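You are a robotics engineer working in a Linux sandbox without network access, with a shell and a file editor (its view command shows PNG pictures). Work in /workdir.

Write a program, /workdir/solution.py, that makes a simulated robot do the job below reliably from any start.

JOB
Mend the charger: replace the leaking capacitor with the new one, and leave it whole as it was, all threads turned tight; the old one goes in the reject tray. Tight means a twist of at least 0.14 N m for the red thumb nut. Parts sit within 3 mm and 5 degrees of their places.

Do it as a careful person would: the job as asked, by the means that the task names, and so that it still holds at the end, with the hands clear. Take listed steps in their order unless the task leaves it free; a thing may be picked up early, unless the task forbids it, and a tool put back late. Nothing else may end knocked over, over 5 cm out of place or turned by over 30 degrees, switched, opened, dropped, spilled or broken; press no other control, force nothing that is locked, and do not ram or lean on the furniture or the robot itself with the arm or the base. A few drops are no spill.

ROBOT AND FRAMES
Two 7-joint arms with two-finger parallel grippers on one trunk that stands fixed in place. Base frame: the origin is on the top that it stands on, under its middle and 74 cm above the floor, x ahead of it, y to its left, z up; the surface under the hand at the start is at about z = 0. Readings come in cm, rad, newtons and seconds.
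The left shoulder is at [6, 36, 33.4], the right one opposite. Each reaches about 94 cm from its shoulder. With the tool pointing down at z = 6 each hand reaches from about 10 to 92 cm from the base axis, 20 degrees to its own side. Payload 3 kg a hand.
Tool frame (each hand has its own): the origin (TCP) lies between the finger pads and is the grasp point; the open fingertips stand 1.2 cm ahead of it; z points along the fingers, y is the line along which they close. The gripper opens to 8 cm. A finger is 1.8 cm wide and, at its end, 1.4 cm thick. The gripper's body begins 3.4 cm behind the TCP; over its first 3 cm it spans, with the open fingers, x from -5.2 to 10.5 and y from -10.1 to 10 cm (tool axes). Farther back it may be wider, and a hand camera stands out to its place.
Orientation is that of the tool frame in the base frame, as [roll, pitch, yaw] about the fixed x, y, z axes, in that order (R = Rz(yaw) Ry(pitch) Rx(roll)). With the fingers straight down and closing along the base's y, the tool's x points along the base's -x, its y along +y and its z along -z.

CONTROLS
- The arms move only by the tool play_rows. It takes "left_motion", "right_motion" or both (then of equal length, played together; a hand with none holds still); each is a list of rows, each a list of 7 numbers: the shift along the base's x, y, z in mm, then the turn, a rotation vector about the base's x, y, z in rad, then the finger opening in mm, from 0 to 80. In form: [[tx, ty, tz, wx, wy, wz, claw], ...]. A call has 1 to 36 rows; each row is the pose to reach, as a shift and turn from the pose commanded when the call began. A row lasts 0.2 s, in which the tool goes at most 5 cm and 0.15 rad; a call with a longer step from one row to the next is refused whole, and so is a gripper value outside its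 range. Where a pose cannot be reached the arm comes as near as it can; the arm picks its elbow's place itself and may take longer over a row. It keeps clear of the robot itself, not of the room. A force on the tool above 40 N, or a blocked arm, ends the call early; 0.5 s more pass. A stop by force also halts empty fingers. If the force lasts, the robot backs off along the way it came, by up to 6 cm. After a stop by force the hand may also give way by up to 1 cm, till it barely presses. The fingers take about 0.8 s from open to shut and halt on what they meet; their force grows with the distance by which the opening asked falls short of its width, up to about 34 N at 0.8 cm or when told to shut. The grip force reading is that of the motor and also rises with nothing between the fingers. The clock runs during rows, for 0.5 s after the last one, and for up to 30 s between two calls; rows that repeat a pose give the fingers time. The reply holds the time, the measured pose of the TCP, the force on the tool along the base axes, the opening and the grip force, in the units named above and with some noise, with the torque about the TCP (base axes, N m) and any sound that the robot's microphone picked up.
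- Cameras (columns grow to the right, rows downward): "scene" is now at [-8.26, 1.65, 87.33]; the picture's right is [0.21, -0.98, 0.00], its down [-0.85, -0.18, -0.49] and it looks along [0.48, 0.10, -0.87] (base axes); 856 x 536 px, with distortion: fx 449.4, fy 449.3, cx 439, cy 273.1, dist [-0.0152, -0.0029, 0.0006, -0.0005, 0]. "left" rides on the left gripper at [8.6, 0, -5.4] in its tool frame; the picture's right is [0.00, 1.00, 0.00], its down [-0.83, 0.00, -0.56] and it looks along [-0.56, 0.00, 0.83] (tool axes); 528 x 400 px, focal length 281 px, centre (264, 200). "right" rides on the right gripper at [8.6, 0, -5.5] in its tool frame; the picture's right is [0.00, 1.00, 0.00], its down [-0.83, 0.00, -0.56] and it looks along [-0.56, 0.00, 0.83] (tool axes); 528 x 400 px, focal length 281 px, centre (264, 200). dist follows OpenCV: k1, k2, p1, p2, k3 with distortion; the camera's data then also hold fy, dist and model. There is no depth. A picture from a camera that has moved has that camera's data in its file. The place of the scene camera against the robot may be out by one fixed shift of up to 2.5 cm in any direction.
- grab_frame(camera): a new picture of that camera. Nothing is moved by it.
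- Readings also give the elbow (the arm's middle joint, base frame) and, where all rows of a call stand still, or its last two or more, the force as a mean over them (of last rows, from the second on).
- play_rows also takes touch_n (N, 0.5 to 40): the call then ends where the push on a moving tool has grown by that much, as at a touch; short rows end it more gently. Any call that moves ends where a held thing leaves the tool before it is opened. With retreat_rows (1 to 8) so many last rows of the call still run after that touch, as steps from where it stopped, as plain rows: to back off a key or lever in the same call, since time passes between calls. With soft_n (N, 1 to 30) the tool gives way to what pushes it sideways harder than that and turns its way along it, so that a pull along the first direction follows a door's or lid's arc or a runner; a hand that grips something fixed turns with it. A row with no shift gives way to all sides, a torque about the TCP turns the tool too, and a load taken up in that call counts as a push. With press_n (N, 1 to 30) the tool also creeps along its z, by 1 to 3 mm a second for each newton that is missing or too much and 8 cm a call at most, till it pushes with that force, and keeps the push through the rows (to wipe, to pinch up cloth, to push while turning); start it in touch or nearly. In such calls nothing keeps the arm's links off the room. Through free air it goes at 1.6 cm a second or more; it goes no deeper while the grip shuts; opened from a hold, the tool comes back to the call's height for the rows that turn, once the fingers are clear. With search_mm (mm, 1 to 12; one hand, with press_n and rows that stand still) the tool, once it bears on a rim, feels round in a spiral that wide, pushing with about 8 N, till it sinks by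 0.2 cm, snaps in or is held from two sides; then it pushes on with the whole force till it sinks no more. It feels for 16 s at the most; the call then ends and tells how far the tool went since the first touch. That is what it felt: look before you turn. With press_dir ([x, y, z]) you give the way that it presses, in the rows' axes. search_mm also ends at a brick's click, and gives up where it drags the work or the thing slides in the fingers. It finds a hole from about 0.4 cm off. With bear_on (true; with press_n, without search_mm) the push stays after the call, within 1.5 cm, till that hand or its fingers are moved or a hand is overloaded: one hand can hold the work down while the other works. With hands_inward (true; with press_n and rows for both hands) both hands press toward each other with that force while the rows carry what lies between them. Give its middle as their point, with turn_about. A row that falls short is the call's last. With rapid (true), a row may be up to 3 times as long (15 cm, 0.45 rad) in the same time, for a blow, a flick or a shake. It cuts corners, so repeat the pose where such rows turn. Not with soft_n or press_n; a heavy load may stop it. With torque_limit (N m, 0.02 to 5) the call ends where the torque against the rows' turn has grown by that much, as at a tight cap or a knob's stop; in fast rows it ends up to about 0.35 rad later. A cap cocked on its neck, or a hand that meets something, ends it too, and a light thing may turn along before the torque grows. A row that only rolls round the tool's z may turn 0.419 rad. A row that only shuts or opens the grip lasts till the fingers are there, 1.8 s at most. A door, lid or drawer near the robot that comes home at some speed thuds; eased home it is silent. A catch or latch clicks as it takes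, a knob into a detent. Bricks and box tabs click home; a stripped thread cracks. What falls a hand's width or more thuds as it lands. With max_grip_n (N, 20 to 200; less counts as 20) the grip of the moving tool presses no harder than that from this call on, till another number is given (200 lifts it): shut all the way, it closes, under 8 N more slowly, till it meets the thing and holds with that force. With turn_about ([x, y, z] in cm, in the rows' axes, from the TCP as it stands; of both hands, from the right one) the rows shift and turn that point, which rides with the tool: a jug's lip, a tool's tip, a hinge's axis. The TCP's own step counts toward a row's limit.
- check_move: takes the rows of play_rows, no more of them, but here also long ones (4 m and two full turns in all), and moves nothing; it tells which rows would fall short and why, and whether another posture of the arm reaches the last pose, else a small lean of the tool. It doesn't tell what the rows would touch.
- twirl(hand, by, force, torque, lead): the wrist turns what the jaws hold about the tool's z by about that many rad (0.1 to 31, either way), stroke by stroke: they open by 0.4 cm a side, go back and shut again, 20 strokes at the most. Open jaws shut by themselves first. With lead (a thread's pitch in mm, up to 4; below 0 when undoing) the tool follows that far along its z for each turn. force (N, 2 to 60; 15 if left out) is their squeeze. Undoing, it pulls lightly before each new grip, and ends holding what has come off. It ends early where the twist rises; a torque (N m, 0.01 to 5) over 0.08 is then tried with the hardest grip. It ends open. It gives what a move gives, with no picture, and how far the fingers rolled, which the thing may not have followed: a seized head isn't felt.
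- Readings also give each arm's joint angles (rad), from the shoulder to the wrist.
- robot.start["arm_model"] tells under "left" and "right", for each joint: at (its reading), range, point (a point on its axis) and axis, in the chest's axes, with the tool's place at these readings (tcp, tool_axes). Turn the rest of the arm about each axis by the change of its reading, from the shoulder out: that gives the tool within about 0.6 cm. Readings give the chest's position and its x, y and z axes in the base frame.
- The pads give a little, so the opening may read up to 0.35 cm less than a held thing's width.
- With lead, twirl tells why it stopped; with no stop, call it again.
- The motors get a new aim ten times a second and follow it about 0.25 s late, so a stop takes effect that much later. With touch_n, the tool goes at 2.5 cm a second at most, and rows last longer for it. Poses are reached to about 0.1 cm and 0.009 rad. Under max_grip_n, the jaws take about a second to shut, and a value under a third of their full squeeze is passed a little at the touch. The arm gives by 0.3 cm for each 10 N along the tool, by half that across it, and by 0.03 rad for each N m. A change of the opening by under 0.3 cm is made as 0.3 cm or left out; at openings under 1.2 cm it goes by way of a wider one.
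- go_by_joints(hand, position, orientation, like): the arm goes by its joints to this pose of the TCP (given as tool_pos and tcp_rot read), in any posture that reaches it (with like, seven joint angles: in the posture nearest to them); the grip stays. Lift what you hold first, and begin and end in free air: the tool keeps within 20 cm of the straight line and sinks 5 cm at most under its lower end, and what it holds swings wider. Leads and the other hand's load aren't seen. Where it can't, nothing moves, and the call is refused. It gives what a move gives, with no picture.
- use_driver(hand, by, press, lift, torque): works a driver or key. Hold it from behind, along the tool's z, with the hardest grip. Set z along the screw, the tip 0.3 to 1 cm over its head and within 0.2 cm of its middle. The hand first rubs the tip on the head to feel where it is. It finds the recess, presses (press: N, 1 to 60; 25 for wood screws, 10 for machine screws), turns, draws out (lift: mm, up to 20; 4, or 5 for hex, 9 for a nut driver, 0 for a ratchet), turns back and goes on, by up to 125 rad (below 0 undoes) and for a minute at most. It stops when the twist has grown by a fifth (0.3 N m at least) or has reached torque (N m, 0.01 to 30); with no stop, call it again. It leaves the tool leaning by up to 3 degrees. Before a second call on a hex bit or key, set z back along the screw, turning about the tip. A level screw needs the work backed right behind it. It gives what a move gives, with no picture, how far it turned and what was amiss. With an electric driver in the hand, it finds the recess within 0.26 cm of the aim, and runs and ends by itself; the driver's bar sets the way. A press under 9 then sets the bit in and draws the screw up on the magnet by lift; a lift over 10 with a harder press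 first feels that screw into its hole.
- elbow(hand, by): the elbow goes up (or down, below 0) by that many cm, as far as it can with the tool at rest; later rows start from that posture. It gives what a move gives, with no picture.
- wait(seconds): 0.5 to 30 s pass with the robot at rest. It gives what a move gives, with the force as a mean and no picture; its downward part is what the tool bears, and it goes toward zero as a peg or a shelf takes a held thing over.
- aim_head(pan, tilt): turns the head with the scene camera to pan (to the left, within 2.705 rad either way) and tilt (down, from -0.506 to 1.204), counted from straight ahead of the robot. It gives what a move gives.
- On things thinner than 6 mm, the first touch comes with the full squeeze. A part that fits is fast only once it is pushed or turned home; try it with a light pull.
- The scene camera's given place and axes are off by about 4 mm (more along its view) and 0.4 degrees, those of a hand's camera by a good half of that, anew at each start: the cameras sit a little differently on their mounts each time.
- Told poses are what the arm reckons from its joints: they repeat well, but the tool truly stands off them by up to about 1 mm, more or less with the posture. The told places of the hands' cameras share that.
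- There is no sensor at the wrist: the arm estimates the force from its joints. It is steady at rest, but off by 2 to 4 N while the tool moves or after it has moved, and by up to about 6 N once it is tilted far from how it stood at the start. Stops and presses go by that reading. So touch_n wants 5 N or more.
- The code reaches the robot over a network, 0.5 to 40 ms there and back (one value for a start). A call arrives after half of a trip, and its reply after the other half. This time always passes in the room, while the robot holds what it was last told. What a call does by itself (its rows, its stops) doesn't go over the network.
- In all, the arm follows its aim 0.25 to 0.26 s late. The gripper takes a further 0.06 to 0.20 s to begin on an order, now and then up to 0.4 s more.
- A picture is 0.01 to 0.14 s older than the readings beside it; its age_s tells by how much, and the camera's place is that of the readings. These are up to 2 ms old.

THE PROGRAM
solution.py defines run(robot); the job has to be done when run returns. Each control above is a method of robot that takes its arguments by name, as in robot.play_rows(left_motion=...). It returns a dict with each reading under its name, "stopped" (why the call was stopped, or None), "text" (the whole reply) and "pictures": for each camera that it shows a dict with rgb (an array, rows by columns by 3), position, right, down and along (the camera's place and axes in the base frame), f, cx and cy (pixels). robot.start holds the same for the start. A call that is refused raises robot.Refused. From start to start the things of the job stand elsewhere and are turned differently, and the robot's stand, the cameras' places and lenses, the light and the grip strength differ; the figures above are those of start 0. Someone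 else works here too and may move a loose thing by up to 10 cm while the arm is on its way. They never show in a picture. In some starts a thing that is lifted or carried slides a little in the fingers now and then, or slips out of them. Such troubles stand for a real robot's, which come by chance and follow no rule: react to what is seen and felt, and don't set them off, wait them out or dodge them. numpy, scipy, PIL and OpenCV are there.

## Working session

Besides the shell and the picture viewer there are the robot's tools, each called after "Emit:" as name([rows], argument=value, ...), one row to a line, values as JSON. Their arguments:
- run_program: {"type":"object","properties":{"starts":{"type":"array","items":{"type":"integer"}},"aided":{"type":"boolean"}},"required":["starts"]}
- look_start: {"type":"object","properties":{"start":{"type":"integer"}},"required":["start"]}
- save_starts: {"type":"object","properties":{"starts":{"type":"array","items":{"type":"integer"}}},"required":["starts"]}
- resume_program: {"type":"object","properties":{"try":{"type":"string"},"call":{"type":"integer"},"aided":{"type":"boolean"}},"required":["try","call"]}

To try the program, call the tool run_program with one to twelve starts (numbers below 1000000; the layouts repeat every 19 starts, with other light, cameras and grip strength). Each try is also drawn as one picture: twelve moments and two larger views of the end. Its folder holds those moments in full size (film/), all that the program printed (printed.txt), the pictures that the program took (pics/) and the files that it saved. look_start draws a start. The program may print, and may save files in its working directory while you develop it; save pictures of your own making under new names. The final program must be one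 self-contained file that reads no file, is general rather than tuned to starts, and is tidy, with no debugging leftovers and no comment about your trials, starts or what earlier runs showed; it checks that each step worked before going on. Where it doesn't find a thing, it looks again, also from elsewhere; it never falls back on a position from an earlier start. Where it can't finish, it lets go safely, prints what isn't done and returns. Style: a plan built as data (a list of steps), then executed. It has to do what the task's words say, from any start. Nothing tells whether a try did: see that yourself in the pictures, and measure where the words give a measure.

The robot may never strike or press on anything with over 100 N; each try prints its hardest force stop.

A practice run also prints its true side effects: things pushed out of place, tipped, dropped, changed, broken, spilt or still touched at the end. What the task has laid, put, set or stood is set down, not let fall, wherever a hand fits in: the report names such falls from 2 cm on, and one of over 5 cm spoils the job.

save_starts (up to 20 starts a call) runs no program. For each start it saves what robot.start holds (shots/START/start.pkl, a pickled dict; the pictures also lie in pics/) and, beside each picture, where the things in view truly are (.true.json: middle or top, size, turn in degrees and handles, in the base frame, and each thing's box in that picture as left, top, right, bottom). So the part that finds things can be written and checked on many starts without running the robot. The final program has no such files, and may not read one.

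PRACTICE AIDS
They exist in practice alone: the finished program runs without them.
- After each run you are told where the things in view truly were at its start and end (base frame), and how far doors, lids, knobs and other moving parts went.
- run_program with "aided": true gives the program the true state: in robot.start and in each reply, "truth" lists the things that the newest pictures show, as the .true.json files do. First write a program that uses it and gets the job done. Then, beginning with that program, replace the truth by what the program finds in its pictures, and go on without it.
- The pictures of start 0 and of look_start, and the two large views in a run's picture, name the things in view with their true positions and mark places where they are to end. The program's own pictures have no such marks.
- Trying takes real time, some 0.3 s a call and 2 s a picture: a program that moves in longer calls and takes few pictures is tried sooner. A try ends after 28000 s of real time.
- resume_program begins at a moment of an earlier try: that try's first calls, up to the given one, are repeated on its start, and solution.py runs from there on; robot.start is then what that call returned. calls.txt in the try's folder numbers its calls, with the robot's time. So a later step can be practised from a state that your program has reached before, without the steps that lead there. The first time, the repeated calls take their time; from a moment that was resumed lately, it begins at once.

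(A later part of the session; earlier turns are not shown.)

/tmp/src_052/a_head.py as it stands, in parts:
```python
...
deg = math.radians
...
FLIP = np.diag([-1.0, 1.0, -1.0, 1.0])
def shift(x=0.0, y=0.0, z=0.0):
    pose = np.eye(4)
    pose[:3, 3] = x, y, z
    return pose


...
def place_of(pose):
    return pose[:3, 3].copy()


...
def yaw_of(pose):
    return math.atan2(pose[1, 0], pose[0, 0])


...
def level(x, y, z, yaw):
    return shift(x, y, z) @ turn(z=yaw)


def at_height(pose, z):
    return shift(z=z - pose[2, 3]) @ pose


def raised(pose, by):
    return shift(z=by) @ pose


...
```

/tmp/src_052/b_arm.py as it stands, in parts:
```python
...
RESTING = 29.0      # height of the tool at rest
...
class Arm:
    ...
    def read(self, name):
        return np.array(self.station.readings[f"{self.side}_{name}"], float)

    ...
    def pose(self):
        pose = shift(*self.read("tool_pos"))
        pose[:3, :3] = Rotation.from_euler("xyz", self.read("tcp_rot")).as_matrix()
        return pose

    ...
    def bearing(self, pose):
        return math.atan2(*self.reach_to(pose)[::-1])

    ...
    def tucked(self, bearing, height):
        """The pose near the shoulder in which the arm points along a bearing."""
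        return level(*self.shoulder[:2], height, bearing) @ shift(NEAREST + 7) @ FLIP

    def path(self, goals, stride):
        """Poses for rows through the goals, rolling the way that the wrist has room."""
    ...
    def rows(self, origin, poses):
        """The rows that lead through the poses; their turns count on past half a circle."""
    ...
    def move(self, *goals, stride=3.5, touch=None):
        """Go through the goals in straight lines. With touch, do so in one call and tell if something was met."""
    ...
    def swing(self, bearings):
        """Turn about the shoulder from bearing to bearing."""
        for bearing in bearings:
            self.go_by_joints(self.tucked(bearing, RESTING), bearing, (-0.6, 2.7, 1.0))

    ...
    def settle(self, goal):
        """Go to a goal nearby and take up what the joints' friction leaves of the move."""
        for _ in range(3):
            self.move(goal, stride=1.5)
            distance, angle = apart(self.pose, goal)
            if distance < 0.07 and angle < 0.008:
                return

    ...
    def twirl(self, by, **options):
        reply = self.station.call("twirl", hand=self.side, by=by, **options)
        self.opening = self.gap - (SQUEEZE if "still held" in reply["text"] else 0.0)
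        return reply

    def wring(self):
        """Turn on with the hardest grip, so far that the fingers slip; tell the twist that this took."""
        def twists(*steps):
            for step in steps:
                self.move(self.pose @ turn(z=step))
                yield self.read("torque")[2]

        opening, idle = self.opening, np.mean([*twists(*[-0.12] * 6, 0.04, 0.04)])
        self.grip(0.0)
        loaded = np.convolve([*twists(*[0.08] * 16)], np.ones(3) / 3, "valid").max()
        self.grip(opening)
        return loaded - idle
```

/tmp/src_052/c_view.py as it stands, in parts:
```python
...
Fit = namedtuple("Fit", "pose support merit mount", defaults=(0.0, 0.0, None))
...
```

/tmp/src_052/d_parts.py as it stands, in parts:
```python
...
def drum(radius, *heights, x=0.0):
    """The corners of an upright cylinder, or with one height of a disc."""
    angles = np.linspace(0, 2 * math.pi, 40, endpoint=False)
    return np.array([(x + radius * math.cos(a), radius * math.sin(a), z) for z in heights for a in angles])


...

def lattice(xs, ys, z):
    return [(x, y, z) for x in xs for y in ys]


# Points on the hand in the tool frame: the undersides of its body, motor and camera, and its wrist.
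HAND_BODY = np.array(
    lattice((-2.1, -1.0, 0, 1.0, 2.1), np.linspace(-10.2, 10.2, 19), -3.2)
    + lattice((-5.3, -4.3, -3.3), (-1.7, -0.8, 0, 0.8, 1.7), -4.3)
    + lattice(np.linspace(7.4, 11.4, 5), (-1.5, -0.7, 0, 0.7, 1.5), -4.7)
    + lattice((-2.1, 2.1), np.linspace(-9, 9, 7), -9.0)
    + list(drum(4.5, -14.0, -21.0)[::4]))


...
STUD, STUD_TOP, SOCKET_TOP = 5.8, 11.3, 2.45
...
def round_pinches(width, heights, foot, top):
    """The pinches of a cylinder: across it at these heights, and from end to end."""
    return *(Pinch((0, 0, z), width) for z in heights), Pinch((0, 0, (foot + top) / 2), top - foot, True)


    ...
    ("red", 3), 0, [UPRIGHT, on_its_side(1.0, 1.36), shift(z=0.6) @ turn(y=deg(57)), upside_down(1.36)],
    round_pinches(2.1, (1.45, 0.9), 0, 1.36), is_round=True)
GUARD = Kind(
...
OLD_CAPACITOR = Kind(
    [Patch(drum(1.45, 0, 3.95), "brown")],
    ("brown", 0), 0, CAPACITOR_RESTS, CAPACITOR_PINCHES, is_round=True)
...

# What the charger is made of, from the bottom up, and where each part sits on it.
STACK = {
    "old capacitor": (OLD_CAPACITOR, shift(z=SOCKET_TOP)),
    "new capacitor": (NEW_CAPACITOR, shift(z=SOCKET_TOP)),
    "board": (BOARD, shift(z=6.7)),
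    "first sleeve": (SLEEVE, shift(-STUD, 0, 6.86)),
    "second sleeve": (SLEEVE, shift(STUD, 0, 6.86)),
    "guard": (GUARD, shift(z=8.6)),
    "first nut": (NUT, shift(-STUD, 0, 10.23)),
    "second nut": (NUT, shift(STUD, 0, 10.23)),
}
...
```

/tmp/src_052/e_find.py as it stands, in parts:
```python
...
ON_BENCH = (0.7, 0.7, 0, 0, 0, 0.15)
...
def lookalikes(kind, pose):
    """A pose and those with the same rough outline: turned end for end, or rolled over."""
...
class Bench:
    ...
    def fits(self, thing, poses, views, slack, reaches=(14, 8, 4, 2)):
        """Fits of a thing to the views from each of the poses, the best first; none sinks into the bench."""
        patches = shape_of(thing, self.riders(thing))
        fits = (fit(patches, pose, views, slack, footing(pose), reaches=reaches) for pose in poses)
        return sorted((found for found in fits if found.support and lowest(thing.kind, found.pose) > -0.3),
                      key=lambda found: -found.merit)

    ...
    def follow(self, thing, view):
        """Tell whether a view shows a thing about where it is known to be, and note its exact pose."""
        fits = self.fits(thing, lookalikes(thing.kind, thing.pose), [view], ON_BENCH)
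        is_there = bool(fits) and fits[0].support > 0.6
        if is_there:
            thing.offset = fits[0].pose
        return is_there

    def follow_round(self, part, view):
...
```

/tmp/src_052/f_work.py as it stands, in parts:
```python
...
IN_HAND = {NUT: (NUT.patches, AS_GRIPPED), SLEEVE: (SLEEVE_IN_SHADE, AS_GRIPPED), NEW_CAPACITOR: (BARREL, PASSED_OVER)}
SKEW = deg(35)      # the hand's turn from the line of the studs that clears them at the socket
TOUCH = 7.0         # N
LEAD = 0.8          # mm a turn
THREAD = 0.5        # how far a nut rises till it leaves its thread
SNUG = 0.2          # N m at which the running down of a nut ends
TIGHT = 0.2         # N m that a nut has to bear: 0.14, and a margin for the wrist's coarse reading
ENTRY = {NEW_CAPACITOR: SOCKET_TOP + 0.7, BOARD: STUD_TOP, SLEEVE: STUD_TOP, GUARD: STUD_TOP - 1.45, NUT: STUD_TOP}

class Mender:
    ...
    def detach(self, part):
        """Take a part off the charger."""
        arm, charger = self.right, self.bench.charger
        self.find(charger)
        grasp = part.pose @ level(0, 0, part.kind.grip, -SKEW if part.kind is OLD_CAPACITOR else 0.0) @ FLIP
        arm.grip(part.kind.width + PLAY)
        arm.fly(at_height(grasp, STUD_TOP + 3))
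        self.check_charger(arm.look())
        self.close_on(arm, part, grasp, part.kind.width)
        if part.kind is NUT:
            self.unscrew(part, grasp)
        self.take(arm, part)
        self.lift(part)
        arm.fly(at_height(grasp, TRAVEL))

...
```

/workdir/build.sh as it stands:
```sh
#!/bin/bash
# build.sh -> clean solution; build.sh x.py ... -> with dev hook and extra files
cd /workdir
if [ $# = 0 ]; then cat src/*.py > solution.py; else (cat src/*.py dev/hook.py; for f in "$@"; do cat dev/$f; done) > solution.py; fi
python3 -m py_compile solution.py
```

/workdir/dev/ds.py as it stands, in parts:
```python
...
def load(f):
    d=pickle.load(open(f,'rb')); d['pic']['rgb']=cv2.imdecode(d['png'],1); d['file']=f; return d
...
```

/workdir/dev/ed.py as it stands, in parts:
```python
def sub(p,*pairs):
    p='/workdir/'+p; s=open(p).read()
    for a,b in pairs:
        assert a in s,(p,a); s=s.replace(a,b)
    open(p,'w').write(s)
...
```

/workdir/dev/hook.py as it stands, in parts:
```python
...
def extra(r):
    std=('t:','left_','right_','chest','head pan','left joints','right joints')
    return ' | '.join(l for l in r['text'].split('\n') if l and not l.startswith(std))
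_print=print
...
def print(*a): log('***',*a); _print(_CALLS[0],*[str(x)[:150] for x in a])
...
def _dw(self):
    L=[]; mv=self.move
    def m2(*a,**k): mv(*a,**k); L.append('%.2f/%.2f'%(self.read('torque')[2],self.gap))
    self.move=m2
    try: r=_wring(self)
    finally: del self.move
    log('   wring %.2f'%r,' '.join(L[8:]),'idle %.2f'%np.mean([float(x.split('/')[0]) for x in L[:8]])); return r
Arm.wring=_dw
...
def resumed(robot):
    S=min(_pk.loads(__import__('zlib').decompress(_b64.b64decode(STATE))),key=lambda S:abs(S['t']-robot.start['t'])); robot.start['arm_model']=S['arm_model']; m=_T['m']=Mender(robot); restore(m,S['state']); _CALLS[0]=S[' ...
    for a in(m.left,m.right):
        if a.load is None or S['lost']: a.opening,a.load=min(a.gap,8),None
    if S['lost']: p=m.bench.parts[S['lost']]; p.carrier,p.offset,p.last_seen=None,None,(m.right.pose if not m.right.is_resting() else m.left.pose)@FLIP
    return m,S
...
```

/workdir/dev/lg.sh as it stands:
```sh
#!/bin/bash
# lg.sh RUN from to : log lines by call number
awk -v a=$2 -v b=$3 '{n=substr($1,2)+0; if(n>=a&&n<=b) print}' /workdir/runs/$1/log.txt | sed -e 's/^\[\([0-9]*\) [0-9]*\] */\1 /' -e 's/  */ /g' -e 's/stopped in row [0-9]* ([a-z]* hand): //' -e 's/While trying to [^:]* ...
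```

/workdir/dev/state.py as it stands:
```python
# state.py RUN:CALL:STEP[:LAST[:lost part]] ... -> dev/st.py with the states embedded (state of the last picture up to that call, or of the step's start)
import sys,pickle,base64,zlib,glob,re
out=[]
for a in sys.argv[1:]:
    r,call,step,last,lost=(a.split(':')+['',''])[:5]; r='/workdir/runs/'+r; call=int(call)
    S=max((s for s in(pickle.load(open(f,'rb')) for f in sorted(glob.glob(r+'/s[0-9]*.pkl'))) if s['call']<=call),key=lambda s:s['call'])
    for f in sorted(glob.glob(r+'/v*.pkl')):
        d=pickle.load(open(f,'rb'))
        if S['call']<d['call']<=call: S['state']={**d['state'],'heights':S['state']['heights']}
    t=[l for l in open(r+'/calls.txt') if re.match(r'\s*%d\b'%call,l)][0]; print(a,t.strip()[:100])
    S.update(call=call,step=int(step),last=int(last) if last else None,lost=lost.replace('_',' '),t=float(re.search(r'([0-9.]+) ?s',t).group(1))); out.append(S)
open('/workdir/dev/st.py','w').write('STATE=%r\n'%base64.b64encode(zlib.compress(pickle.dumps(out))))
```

```bash
cd /workdir && dev/lg.sh 053_start111 455 472 200; dev/lg.sh 053_start111 70 135 200 | grep twirl; for r in runs/04[67]_start* runs/053*; do echo -n "$(basename $r) $(grep -m1 'find charger' $r/log.txt | sed -e 's/.*charger \[//' -e 's/\].*//') : "; grep twirl $r/log.txt | sed -e 's/.*rolled: //' -e 's/ | strokes: /\//' -e 's/ .*//' | awk -F/ '{printf "%.1f ", ($1<0?-$1:$1)/$2}'; echo; done
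```

```text
456 confirm second nut d[ 0.01 -0.01 0. ] dyaw-1.2 s0.76
459 take hold[-0.03 0. 1.46] rot[ 0. -0. 0.1] gap2.06
463 gauge hold[-0.04 0.03 1.45] rot[ 0. 0. -0.] s0.76 [22.78 25.94 13.95] yaw89.8 tilt0.1 err[-0.02 0.14 -0.05] true -124.0/0
463 confirm charger d[-0.02 0.05 0. ] dyaw-0.0 s0.77
468 play_rows z12.22 F [1.2, -1.5, 0.3] gap 2.02 TOUCH 
468 slide_home second nut left 0.54 F[ 1.2 -1.5 0.3]
472 twirl z11.74 F [-1.0, -0.7, -1.9] gap 3.3 fingers rolled: 17.977 | strokes: 7 T[0.14, -0.12, 0.08]
78 twirl z12.07 F [-0.6, -1.2, -2.1] gap 3.4 fingers rolled: -16.232 | strokes: 6 T[0.21, -0.04, 0.13]
80 twirl z12.44 F [0.8, -1.4, -1.6] gap 3.4 fingers rolled: -16.232 | strokes: 6 T[0.24, 0.08, 0.28]
82 twirl z12.82 F [-0.1, -1.4, -2.4] gap 2.11 fingers rolled: -6.807 | strokes: 3 | stopped: it has come off its thread and is still held T[0.18, 0.08, 0.09]
108 twirl z11.93 F [0.8, -1.7, -1.2] gap 3.43 fingers rolled: -14.661 | strokes: 6 T[0.23, 0.13, 0.26]
110 twirl z12.25 F [0.5, -0.9, -1.7] gap 3.3 fingers rolled: -16.232 | strokes: 6 T[0.18, 0.0, 0.22]
112 twirl z12.80 F [-1.1, -0.2, -3.9] gap 2.1 fingers rolled: -9.948 | strokes: 4 | stopped: it has come off its thread and is still held T[0.16, -0.05, 0.05]
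046_start42 26.13 19.94  5.6  : 2.7 2.7 2.3 2.7 2.7 2.3 2.6 1.5 1.0 0.3 2.5 2.5 0.9 
046_start44 31.02 15.08  5.6  : 2.7 2.7 2.4 2.7 2.7 2.4 2.6 2.6 0.7 2.6 2.6 0.5 
046_start60 26.09 14.9   5.6  : 2.7 2.7 2.3 2.7 2.7 2.3 2.6 2.6 0.7 2.5 2.5 0.8 
046_start61 26.07 20.1   5.6  : 2.7 2.7 2.3 2.7 2.7 2.3 2.6 2.6 0.6 2.5 2.5 0.7 
046_start66 36.13 25.05  5.6  : 2.7 2.7 2.2 2.6 2.6 2.2 2.6 2.6 0.7 2.6 2.6 0.7 
046_start67 30.98 15.23  5.6  : 2.7 2.7 2.2 2.7 2.7 2.2 2.6 2.2 0.5 2.6 2.1 0.7 
046_start68 35.88 14.99  5.6  : 2.7 2.7 2.2 2.7 2.7 2.2 2.6 2.6 0.5 2.7 2.7 0.5 0.9 
046_start69 36.01 19.93  5.6  : 2.7 2.7 2.2 2.7 2.7 2.2 2.6 2.6 0.5 2.6 2.6 0.7 
046_start71 36.05 15.08  5.6  : 2.7 2.7 2.2 2.7 2.7 2.2 2.6 2.6 0.6 2.6 2.6 0.6 
046_start72 36.09 15.08  5.6  : 2.7 2.7 2.2 2.7 2.7 2.2 2.6 2.6 0.6 2.7 2.7 0.6 
046_start73 26.11 20.    5.6  : 2.7 2.7 2.3 1.0 2.7 2.7 2.6 1.8 1.2 0.8 2.5 2.5 0.7 
046_start74 36.13 14.95  5.6  : 2.7 2.7 2.2 2.7 2.7 2.2 2.6 2.6 0.5 2.6 2.6 0.6 
047_start75 36.03 19.97  5.6  : 2.7 2.7 2.2 2.7 2.7 2.2 2.6 2.6 0.5 2.6 2.6 0.5 
047_start76 35.96 14.9   5.6  : 2.7 2.7 2.2 2.7 2.7 2.2 
047_start77 26.13 14.96  5.6  : 2.7 2.7 2.3 2.7 2.7 2.3 2.6 2.6 0.7 2.5 2.5 0.7 
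047_start78 35.94 14.98  5.6  : 2.7 2.7 2.2 2.7 2.7 2.2 2.6 2.6 0.6 2.7 2.7 0.5 
047_start79 25.91 15.03  5.6  : 2.7 2.7 2.3 2.7 2.7 2.3 2.6 2.6 0.7 2.6 2.6 0.7 
047_start80 25.91 19.83  5.6  : 2.7 2.7 2.3 2.7 2.7 2.3 2.6 2.2 1.2 2.5 2.5 0.8 
047_start81 26.03 15.11  5.6  : 2.7 2.7 2.3 2.7 2.7 2.3 2.6 2.6 0.7 2.5 2.5 0.7 
047_start82 31.02 14.92  5.6  : 2.7 2.7 2.2 2.7 2.7 2.2 2.6 1.9 1.3 2.6 2.6 0.5 
047_start83 36.06 15.14  5.6  : 2.7 2.7 2.2 2.7 2.7 2.2 2.6 2.6 0.5 2.7 2.7 0.6 
047_start84 31.11 20.01  5.6  : 2.7 2.7 2.2 2.7 2.7 2.2 2.6 1.4 1.1 2.6 2.6 0.7 
047_start85 35.95 24.99  5.6  : 2.7 2.7 2.2 2.6 2.6 2.2 2.6 2.6 0.7 2.6 2.6 0.5 
047_start86 30.97 15.04  5.6  : 2.7 2.7 2.4 2.7 2.7 2.2 2.6 2.6 0.6 2.6 2.5 0.8 
053_start105 30.98 14.89  5.6  : 2.7 2.7 2.2 2.7 2.7 2.2 2.6 2.6 0.5 2.6 2.6 0.6 
053_start111 25.93 20.09  5.6  : 2.7 2.7 2.3 2.4 2.7 2.5 2.6 1.8 1.0 0.6 1.6 0.9 2.3 2.7 2.3 2.6 1.9 1.1 0.9 1.2 0.5 1.0 2.7 2.7 2.6 1.5 1.0 0.3 0.9 2.3 2.7 2.5 2.6 1.6 0.8 0.6 1.0 2.7 2.7 2.2 0.9 0.9 1.0 0.0 0.5 0.4 1.0 1.0 2.7 2.2 2.3 
```

```bash
cd /workdir && cat > dev/roll.py <<'E'
import re
def run(robot):
    m,S=resumed(robot); _T['m']=m; arm=m.right
    def scan(x,y,z):
        out=''
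        for a in range(-40,221,10):
            goal=level(x,y,z,deg(a))@FLIP
            P=arm.path([goal],3.5); P=[P[i] for i in np.linspace(0,len(P)-1,min(len(P),36)).round().astype(int)]
            t=robot.check_move(right_motion=arm.rows(arm.pose,P))['text']
            out+='.' if 'fall short' not in t else 'B' if 'body' in t else 'A' if 'other arm' in t else 'x'
            if 'fall short' in t: _T['txt']=t
        return out
    arm.move(raised(arm.pose,6))
    _print('yaw -40..220')
    for p in ((22.8,25.8,11.7),(22.3,26.3,11.7),(21.8,26.8,11.7),(22.8,25.8,9.0),(22.8,25.8,13.0),(22.8,30.8,11.7)): _print(p,scan(*p))
    _print(_T.get('txt'))
    L=m.left
    for b in (110,90,65,45,150):
        try:
            L.move(L.tucked(L.bearing(L.pose),RESTING)); L.swing([deg(b)])
        except Trouble as e: _print(e)
        _print('left',b,L.read('joint angles'))
        for p in ((22.8,25.8,11.7),(21.8,26.8,11.7)): _print(p,scan(*p))
E
cd dev && python3 state.py 053_start111:469:17:18:second_nut && cd .. && ./build.sh st.py roll.py; python3 - <<'E'
import glob,json
S={}
for f in sorted(glob.glob('/workdir/shots/*/**/*scene*.true.json',recursive=True)):
    d=json.load(open(f)); d=d if isinstance(d,list) else d.get('things',d)
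    for t in d:
        if t['name']=='charger': S[int(f.split('/')[3])%19]=t.get('centre') or t.get('middle')
print({k:v[:2] for k,v in sorted(S.items())})
E
```

```text
053_start111:469:17:18:second_nut 469 933.8 s play_rows
{0: [36.0, 15.0], 1: [26.0, 15.0], 2: [36.0, 15.0], 3: [26.0, 15.0], 5: [26.0, 15.0], 6: [31.0, 15.0], 7: [36.0, 15.0], 8: [31.0, 20.0], 9: [36.0, 25.0], 10: [31.0, 15.0], 11: [36.0, 15.0], 12: [36.0, 20.0], 13: [31.0, 25.0], 14: [36.0, 15.0], 15: [36.0, 15.0], 16: [26.0, 20.0], 17: [36.0, 15.0], 18: [36.0, 20.0]}
```

Emit:
resume_program(try="runs/053_start111", call=469, aided=true)

```text
start 111: the program ran to its end; ended at 963 s after 443 calls; force stops 0; side effects: none; picture: runs/055_start111/film.png
truly, at the start (base frame, cm): regulator board middle [22.8, 20.0, 7.9], turned -90.0 degrees; slotted guard middle [22.8, 20.0, 9.5], turned -90.0 degrees; new capacitor middle [11.3, 17.3, 1.5], turned -106.0 degrees; red thumb nut middle [22.8, 25.8, 10.9], turned -90.0 degrees; red thumb nut middle [22.8, 14.2, 10.9], turned -90.0 degrees; leaking capacitor middle [22.8, 20.0, 4.2], turned -90.0 degrees; reject tray top [27.9, -0.5, 0.4], turned 86.0 degrees; charger leaflet middle [46.4, 26.0, 13.3], turned -87.0 degrees; reject tray middle [27.9, -0.5, 1.4], turned -94.0 degrees
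truly, at the end (base frame, cm): regulator board middle [22.7, 20.1, 7.9], turned -90.0 degrees; spacer sleeve middle [22.7, 25.9, 8.5], turned -92.0 degrees; slotted guard middle [22.8, 20.1, 9.5], turned -90.0 degrees; new capacitor middle [22.7, 20.0, 4.2], turned 90.0 degrees; red thumb nut middle [22.8, 25.8, 11.4], turned -120.0 degrees; red thumb nut middle [22.0, -10.0, 0.7], turned 143.0 degrees; leaking capacitor middle [28.5, -1.2, 1.9], turned 98.0 degrees; reject tray top [27.9, -0.5, 0.4], turned 86.0 degrees; charger middle [26.0, 20.0, 5.6], turned -90.0 degrees; charger leaflet middle [46.4, 26.0, 13.3], turned -87.0 degrees; capacitor holder middle [13.9, 6.1, 0.6], turned -91.0 degrees; reject tray middle [27.9, -0.5, 1.4], turned -94.0 degrees
yaw -40..220
(22.8, 25.8, 11.7) ...........................
(22.3, 26.3, 11.7) ...........................
(21.8, 26.8, 11.7) ..........................B
(22.8, 25.8, 9.0) BBBB...BBBBBB.............B
(22.8, 25.8, 13.0) ...........................
(22.8, 30.8, 11.7) .AAA.......................
right hand would fall short: row 13, 14 (row 13: the arm would meet the other arm; short by 0.4 cm and 0.087 rad; no clear posture reaches the last pose from here; it does with the tool turned by [-0.157, 0.209, 0.0] rad about the base axes)
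left 110 [-1.88 -0.55 -0.04  2.72 -0.03  0.97  0.02]
(22.8, 25.8, 11.7) ...........................
(21.8, 26.8, 11.7) ...........................
left 90 [-1.54 -0.56 -0.03  2.73 -0.02  0.97  0.02]
(22.8, 25.8, 11.7) A..........................
(21.8, 26.8, 11.7) AAAAAAAAAAAAAAAAAAAAAAAAAAA
go_by_joints was refused: it found no way there; nothing moved
left 65 [-1.54 -0.55 -0.03  2.72 -0.02  0.98  0.02]
(22.8, 25.8, 11.7) A..........................
(21.8, 26.8, 11.7) AAAAAAAAAAAAAAAAAAAAAAAAAAA
go_by_joints was refused: it found no way there; nothing moved
left 45 [-1.54 -0.56 -0.03  2.73 -0.02  0.97  0.02]
(22.8, 25.8, 11.7) A..........................
(21.8, 26.8, 11.7) AAAAAAAAAAAAAAAAAAAAAAAAAAA
left 150 [-2.56 -0.55 -0.06  2.72 -0.04  0.97  0.03]
(22.8, 25.8, 11.7) ...........................
(21.8, 26.8, 11.7) ...........................
```

```bash
cd /workdir && cat > dev/roll.py <<'E'
def run(robot):
    m,S=resumed(robot); _T['m']=m; arm=m.right
    def scan(x,y,z):
        out=''
        for a in range(-40,221,10):
            goal=level(x,y,z,deg(a))@FLIP
            P=arm.path([goal],3.5); P=[P[i] for i in np.linspace(0,len(P)-1,min(len(P),36)).round().astype(int)]
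            t=robot.check_move(right_motion=arm.rows(arm.pose,P))['text']
            out+='.' if 'fall short' not in t else 'B' if 'body' in t else 'A' if 'other arm' in t else 'x'
        return out
    arm.move(raised(arm.pose,6))
    _print('yaw -40..220')
    for z in (11.7,11.6,11.5,11.4,11.2,11.0,10.3,9.0,8.4):
        _print(z,scan(22.8,25.8,z),scan(22.0,26.4,z))
E
./build.sh st.py roll.py
```

```text
(no output)
```

Emit:
resume_program(try="runs/053_start111", call=469, aided=true)

```text
start 111: the program ran to its end; ended at 955 s after 487 calls; force stops 0; side effects: none; picture: runs/056_start111/film.png
truly, at the start (base frame, cm): regulator board middle [22.8, 20.0, 7.9], turned -90.0 degrees; slotted guard middle [22.8, 20.0, 9.5], turned -90.0 degrees; new capacitor middle [11.3, 17.3, 1.5], turned -106.0 degrees; red thumb nut middle [22.8, 25.8, 10.9], turned -90.0 degrees; red thumb nut middle [22.8, 14.2, 10.9], turned -90.0 degrees; leaking capacitor middle [22.8, 20.0, 4.2], turned -90.0 degrees; reject tray top [27.9, -0.5, 0.4], turned 86.0 degrees; charger leaflet middle [46.4, 26.0, 13.3], turned -87.0 degrees; reject tray middle [27.9, -0.5, 1.4], turned -94.0 degrees
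truly, at the end (base frame, cm): regulator board middle [22.7, 20.1, 7.9], turned -90.0 degrees; spacer sleeve middle [22.7, 25.9, 8.5], turned -92.0 degrees; slotted guard middle [22.8, 20.1, 9.5], turned -90.0 degrees; new capacitor middle [22.7, 20.0, 4.2], turned 90.0 degrees; red thumb nut middle [22.8, 25.8, 11.4], turned -120.0 degrees; red thumb nut middle [22.0, -10.0, 0.7], turned 143.0 degrees; leaking capacitor middle [28.5, -1.2, 1.9], turned 98.0 degrees; reject tray top [27.9, -0.5, 0.4], turned 86.0 degrees; charger middle [26.0, 20.0, 5.6], turned -90.0 degrees; charger leaflet middle [46.4, 26.0, 13.3], turned -87.0 degrees; capacitor holder middle [13.9, 6.1, 0.6], turned -91.0 degrees; reject tray middle [27.9, -0.5, 1.4], turned -94.0 degrees
yaw -40..220
11.7 ........................... ...........................
11.6 ........................... ..........................B
11.5 ........................... ........BBB...............B
11.4 ........................... ........BBBBB.............B
11.2 .........BBB............... ........BBBBB.............B
11.0 ........BBBB............... .......BBBBBB.............B
10.3 ........BBBBB.............B .......BBBBBBB...........BB
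9.0 BBBB...BBBBBB.............B BBBB..BBBBBBBB...........BB
8.4 BBBB..BBBBBBB.............B BBBBBBBBBBBBBB...........BB
```

```bash
cd /workdir; cat > dev/roll.py <<'E'
def run(robot):
    m,S=resumed(robot); _T['m']=m; arm=m.right
    _print(robot.start['arm_model']['right']['range'][6])
    def st(t): _print(t,place_of(arm.pose),'yaw %.0f'%math.degrees(yaw_of(arm.pose@FLIP)),arm.read('joint angles'))
    p=raised(arm.pose,0.25); st('start')
    for yaw in (90,120):
        for by in (1.0,2.5,4.0,-1.0,-2.5):
            arm.settle(level(*place_of(p),deg(yaw))@FLIP)
            r=arm.twirl(by,lead=math.copysign(LEAD,by)); st('%d %s %s'%(yaw,by,extra(r)[:90]))
            p=at_height(p,arm.pose[2,3])
    def scan(x,y,z):
        out=''
        for a in range(-40,221,10):
            goal=level(x,y,z,deg(a))@FLIP
            P=arm.path([goal],3.5); P=[P[i] for i in np.linspace(0,len(P)-1,min(len(P),36)).round().astype(int)]
            t=robot.check_move(right_motion=arm.rows(arm.pose,P))['text']
            out+='.' if 'fall short' not in t else 'B' if 'body' in t else 'A' if 'other arm' in t else 'x'
        return out
    arm.move(raised(arm.pose,6))
    _print(scan(22.8,20,6.05),scan(21.8,20.8,5.8))
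E
./build.sh st.py roll.py
```

```text
(no output)
```

Emit:
resume_program(try="runs/053_start111", call=469, aided=true)

```text
start 111: the program ran to its end; ended at 1079 s after 82 calls; force stops 0; side effects: none; picture: runs/057_start111/film.png
truly, at the start (base frame, cm): regulator board middle [22.8, 20.0, 7.9], turned -90.0 degrees; slotted guard middle [22.8, 20.0, 9.5], turned -90.0 degrees; new capacitor middle [11.3, 17.3, 1.5], turned -106.0 degrees; red thumb nut middle [22.8, 25.8, 10.9], turned -90.0 degrees; red thumb nut middle [22.8, 14.2, 10.9], turned -90.0 degrees; leaking capacitor middle [22.8, 20.0, 4.2], turned -90.0 degrees; reject tray top [27.9, -0.5, 0.4], turned 86.0 degrees; charger leaflet middle [46.4, 26.0, 13.3], turned -87.0 degrees; reject tray middle [27.9, -0.5, 1.4], turned -94.0 degrees
truly, at the end (base frame, cm): regulator board middle [22.7, 20.1, 7.9], turned -90.0 degrees; spacer sleeve middle [22.7, 25.9, 8.5], turned -92.0 degrees; spacer sleeve middle [22.8, 14.3, 8.5], turned -89.0 degrees; slotted guard middle [22.8, 20.1, 9.5], turned -90.0 degrees; new capacitor middle [22.7, 20.0, 4.2], turned 90.0 degrees; red thumb nut middle [22.8, 25.8, 11.3], turned 150.0 degrees; red thumb nut middle [22.0, -10.0, 0.7], turned 143.0 degrees; leaking capacitor middle [28.5, -1.2, 1.9], turned 98.0 degrees; reject tray top [27.9, -0.5, 0.4], turned 86.0 degrees; charger middle [26.0, 20.0, 5.6], turned -90.0 degrees; charger leaflet middle [46.4, 26.0, 13.3], turned -87.0 degrees; capacitor holder middle [13.9, 6.1, 0.6], turned -91.0 degrees; reject tray middle [27.9, -0.5, 1.4], turned -94.0 degrees
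[-3.64774, 2.07694]
start [22.75 25.91 12.22] yaw 90 [ 0.9   0.6   0.43  1.85 -0.35  0.77 -0.04]
90 1.0 fingers rolled: 0.995 | strokes: 1 [22.83 25.88 12.45] yaw 33 [ 1.07  0.56  0.26  1.86 -0.2   0.74  0.86]
90 2.5 fingers rolled: 2.496 | strokes: 3 [22.75 25.83 12.45] yaw 68 [ 0.95  0.58  0.38  1.86 -0.3   0.75  0.31]
90 4.0 fingers rolled: 3.997 | strokes: 3 [22.76 25.83 12.41] yaw 42 [ 1.02  0.57  0.3   1.86 -0.23  0.75  0.72]
90 -1.0 fingers rolled: -0.995 | strokes: 1 [22.68 25.85 12.38] yaw 148 [ 0.74  0.66  0.63  1.84 -0.52  0.82 -0.94]
90 -2.5 fingers rolled: -2.496 | strokes: 2 [22.7  25.76 12.46] yaw -127 [ 0.54  0.78  0.87  1.82 -0.75  0.91 -2.31]
120 1.0 fingers rolled: 0.995 | strokes: 1 [22.71 25.88 12.43] yaw 63 [ 0.97  0.58  0.36  1.85 -0.29  0.76  0.39]
120 2.5 fingers rolled: 2.496 | strokes: 2 [22.86 25.74 12.39] yaw -23 [ 1.22  0.55  0.09  1.86 -0.07  0.73  1.76]
120 4.0 fingers rolled: 3.997 | strokes: 3 [22.72 25.8  12.36] yaw 72 [ 0.94  0.59  0.39  1.86 -0.32  0.75  0.26]
120 -1.0 fingers rolled: -0.995 | strokes: 1 [22.68 25.86 12.34] yaw 177 [ 0.66  0.7   0.72  1.83 -0.6   0.85 -1.42]
120 -2.5 fingers rolled: -2.496 | strokes: 2 [22.72 25.73 12.35] yaw -96 [ 0.48  0.83  0.94  1.82 -0.83  0.94 -2.8 ]
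........................... ...........................
```

```bash
cd /workdir && cat dev/ed.py && cat > /tmp/e60.py <<'E'
exec(open('/workdir/dev/ed.py').read())
sub('src/d_parts.py',
('''# Points on the hand in the tool frame: the undersides of its body, motor and camera, and its wrist.
HAND_BODY = np.array(
    lattice((-2.1, -1.0, 0, 1.0, 2.1), np.linspace(-10.2, 10.2, 19), -3.2)
    + lattice((-5.3, -4.3, -3.3), (-1.7, -0.8, 0, 0.8, 1.7), -4.3)
    + lattice(np.linspace(7.4, 11.4, 5), (-1.5, -0.7, 0, 0.7, 1.5), -4.7)
    + lattice((-2.1, 2.1), np.linspace(-9, 9, 7), -9.0)
    + list(drum(4.5, -14.0, -21.0)[::4]))
''','''# Points on the hand in the tool frame: the undersides of its body, motor and camera, the flanks of
# its body and motor, and its wrist. They lie too close together for a stud to pass between them.
HAND_BODY = np.array(
    lattice((-2.1, -1.0, 0, 1.0, 2.1), np.linspace(-10.2, 10.2, 19), -3.2)
    + lattice((-5.3, -4.3, -3.3), (-1.7, -0.8, 0, 0.8, 1.7), -4.3)
    + lattice(np.linspace(7.4, 11.4, 5), (-1.5, -0.7, 0, 0.7, 1.5), -4.7)
    + lattice((-2.1, 2.1), np.linspace(-10.2, 10.2, 13), -5.2, -7.2, -9.2)
    + lattice((-5.3,), (-1.7, 0, 1.7), -6.2, -8.1)
    + [point for point in drum(4.5, *np.arange(-21.0, -10, 2))[::2] if point[0] < 0 or point[2] == -21])
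'''),
('''def lattice(xs, ys, z):
    return [(x, y, z) for x in xs for y in ys]
''','''def lattice(xs, ys, *zs):
    return list(itertools.product(xs, ys, zs))
'''),
('round_pinches(2.1, (1.45, 0.9), 0, 1.36)','round_pinches(2.1, (1.75, 0.9), 0, 1.36)'),
('''# What the charger is made of, from the bottom up, and where each part sits on it.
STACK = {
    "old capacitor": (OLD_CAPACITOR, shift(z=SOCKET_TOP)),''','''SKEW = deg(35)      # the hand's turn from the line of the studs that clears them at the socket
ASKANCE = deg(15)   # its turn at a stud that keeps it clear of the left arm's foot

# What the charger is made of, from the bottom up, and where each part sits on it.
# A part that looks the same all round counts as turned the way that the hand takes it.
STACK = {
    "old capacitor": (OLD_CAPACITOR, level(0, 0, SOCKET_TOP, -SKEW)),'''),
('shift(-STUD, 0, 6.86)','level(-STUD, 0, 6.86, 0)'),('shift(STUD, 0, 6.86)','level(STUD, 0, 6.86, ASKANCE)'),
('shift(-STUD, 0, 10.23)','level(-STUD, 0, 10.23, 0)'),('shift(STUD, 0, 10.23)','level(STUD, 0, 10.23, ASKANCE)'),
)
sub('src/f_work.py',
('''SKEW = deg(35)      # the hand's turn from the line of the studs that clears them at the socket
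''',''),
('part.pose @ level(0, 0, part.kind.grip, -SKEW if part.kind is OLD_CAPACITOR else 0.0) @ FLIP','part.pose @ shift(z=part.kind.grip) @ FLIP'),
)
sub('src/b_arm.py',('twists(*[-0.12] * 6, 0.04, 0.04)','twists(*[-0.17] * 8, 0.04, 0.04)'))
sub('src/e_find.py',
('''        fits = self.fits(thing, lookalikes(thing.kind, thing.pose), [view], ON_BENCH)
        is_there = bool(fits) and fits[0].support > 0.6
        if is_there:
            thing.offset = fits[0].pose
        return is_there
''','''        moved = self.fits(thing, lookalikes(thing.kind, thing.pose), [view], ON_BENCH)
        unmoved = self.fits(thing, [thing.pose], [view], ON_BENCH, reaches=(4, 3, 2))
        found = max(moved + unmoved, key=lambda found: found.merit, default=Fit(thing.pose))
        if found.support > 0.6:
            thing.offset = found.pose
        return found.support > 0.6
'''))
E
python3 /tmp/e60.py && sed -i "s/' '.join(L\[8:\]),'idle %.2f'%np.mean(\[float(x.split('\/')\[0\]) for x in L\[:8\]\])/' '.join(L[10:]),'idle %.2f'%np.mean([float(x.split('\/')[0]) for x in L[:10]])/" dev/hook.py && grep -n "STEP 1[678]" runs/053_start111/log.txt; cat dev/res.py
```

```text
def sub(p,*pairs):
    p='/workdir/'+p; s=open(p).read()
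    for a,b in pairs:
        assert a in s,(p,a); s=s.replace(a,b)
    open(p,'w').write(s)
def between(p,a,b,new):
    p='/workdir/'+p; s=open(p).read(); i=s.index(a); j=s.index(b,i+1) if b else len(s); open(p,'w').write(s[:i]+new+s[j:])
122:[416 877] STEP 16 put the guard back j [ 0.8  0.3  0.5 -0.1]
133:[443 908] STEP 17 turn the second thumb nut tight j [ 0.9  0.4  0.4 -0.1]

def _res(robot):
    m,S=resumed(robot); m.recover(); steps(m,S['step'],S['last'] and S['last']+1)
def run(robot): guarded(_res,robot)
```

```bash
cd /workdir && cd dev && python3 state.py 053_start111:443:17:19 && cd .. && ./build.sh st.py res.py
```

```text
053_start111:443:17:19 443 907.9 s play_rows
```

Emit:
resume_program(try="runs/053_start111", call=443, aided=true)

```text
start 111: the program ran to its end; ended at 1353 s after 129 calls; force stops 0; side effects: none; picture: runs/058_start111/film.png
truly, at the start (base frame, cm): regulator board middle [22.8, 20.0, 7.9], turned -90.0 degrees; slotted guard middle [22.8, 20.0, 9.5], turned -90.0 degrees; new capacitor middle [11.3, 17.3, 1.5], turned -106.0 degrees; red thumb nut middle [22.8, 25.8, 10.9], turned -90.0 degrees; red thumb nut middle [22.8, 14.2, 10.9], turned -90.0 degrees; leaking capacitor middle [22.8, 20.0, 4.2], turned -90.0 degrees; reject tray top [27.9, -0.5, 0.4], turned 86.0 degrees; charger leaflet middle [46.4, 26.0, 13.3], turned -87.0 degrees; reject tray middle [27.9, -0.5, 1.4], turned -94.0 degrees
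truly, at the end (base frame, cm): regulator board middle [22.7, 20.1, 7.9], turned -90.0 degrees; slotted guard middle [22.7, 20.1, 9.4], turned -90.0 degrees; new capacitor middle [22.7, 20.0, 4.2], turned 90.0 degrees; red thumb nut middle [22.7, 25.8, 10.9], turned -162.0 degrees; red thumb nut middle [22.7, 14.2, 10.9], turned 86.0 degrees; leaking capacitor middle [28.5, -1.2, 1.9], turned 98.0 degrees; reject tray top [27.9, -0.5, 0.4], turned 86.0 degrees; wiring chart middle [54.9, -43.0, 13.3], turned -90.0 degrees
```

```bash
cd /workdir && dev/lg.sh 058_start111 440 700 260
```

```text
444 STEP 17 turn the second thumb nut tight j [ 0.9 0.3 0.4 -0.2]
448 find charger [25.93 20.14 5.6 ] yaw89.9 err[-0.07 0.14 -0. ] true -90.0/0
452 find second nut [31.01 -8.83 0.67] yaw90.2 err[-0.09 0.07 -0.03] true -125.0/0
453 choose_grasp right fit it w2.1 [31. -8.8 1.7] yaw90 lean-0 awk0.0
457 confirm second nut d[0. 0.06 0. ] dyaw-1.7 s0.78
461 take hold[-0.03 0. 1.77] rot[-0. -0.2 0.2] gap2.06
465 gauge hold[-0.03 0.04 1.84] rot[-0. -0.2 0. ] s0.18 [22.75 25.92 13.89] yaw104.9 tilt0.2 err[-0.05 0.12 -0.11] true -108.0/0
465 confirm charger d[-0.01 0.02 0. ] dyaw0.1 s0.85
468 play_rows z12.52 F [0.3, -0.3, 1.6] gap 2.02 TOUCH 
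468 slide_home second nut left 0.45 F[ 0.3 -0.3 1.6]
471 twirl z12.02 F [0.6, 0.4, -0.9] gap 3.3 fingers rolled: 18.326 | strokes: 7 T[-0.1, 0.05, 0.09]
473 twirl z11.81 F [0.4, 1.5, -1.4] gap 3.32 fingers rolled: 17.279 | strokes: 7 T[-0.14, 0.01, 0.21]
475 twirl z11.88 F [1.0, -0.7, -1.7] gap 3.3 fingers rolled: 2.688 | strokes: 4 | stopped: the twist at the wrist rose to the torque asked for T[0.23, 0.14, 0.2]
504 wring 0.39 0.30/2.09 0.33/2.09 0.08/2.04 0.16/2.02 0.11/1.97 0.32/1.96 0.39/1.97 0.37/1.97 0.38/1.97 0.37/1.97 0.61/1.97 0.63/2.02 0.35/2.04 0.39/2.09 0.29/2.09 0.04/2.09 idle 0.14
505 STEP 18 turn the first thumb nut tight j [ 1. 0.5 0.4 -0.3]
509 find charger [25.89 20.15 5.6 ] yaw89.7 err[-0.01 0.15 -0. ] true -90.0/0
513 find first nut [21.95 -9.87 0.67] yaw90.9 err[-0.05 0.13 -0.03] true 143.0/0
514 choose_grasp right fit it w2.1 [21.9 -9.9 1.7] yaw91 lean-0 awk0.0
518 confirm first nut d[-0.03 -0.02 0. ] dyaw0.0 s0.81
521 take hold[-0.01 0. 1.71] rot[-0. 0.1 -0. ] gap2.09
525 gauge hold[-0.01 0.04 1.7 ] rot[0. 0.1 0. ] s0.76 [22.59 14.41 14. ] yaw89.8 tilt0.1 err[-0.01 0.11 -0. ] true 142.0/1
525 confirm charger d[-0.01 -0.01 0. ] dyaw0.1 s0.75
528 play_rows z12.46 F [-0.3, 0.3, -1.3] gap 2.07 TOUCH 
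528 slide_home first nut left 0.53 F[-0.3 0.3 -1.3]
531 twirl z12.16 F [0.0, -0.1, -0.6] gap 3.4 fingers rolled: 17.802 | strokes: 7 T[0.11, 0.06, 0.15]
533 twirl z11.87 F [0.7, 1.2, -1.0] gap 3.4 fingers rolled: 17.802 | strokes: 7 T[-0.02, 0.11, 0.19]
535 twirl z11.93 F [-0.4, 0.5, -2.7] gap 3.3 fingers rolled: 2.845 | strokes: 4 | stopped: the twist at the wrist rose to the torque asked for T[0.03, 0.07, 0.17]
566 wring 0.32 0.40/2.09 0.26/2.09 0.46/2.09 0.22/2.09 0.18/2.04 0.05/2.00 0.04/1.97 0.22/1.96 0.34/1.97 0.35/1.97 0.38/1.97 0.43/1.97 0.46/1.99 0.53/2.04 0.34/2.07 0.25/2.09 idle 0.15
567 STEP 19 take the hands away j [ 0.7 0.3 0.6 -0.1]
```

```bash
cd /workdir && ./build.sh full.py
```

```text
(no output)
```

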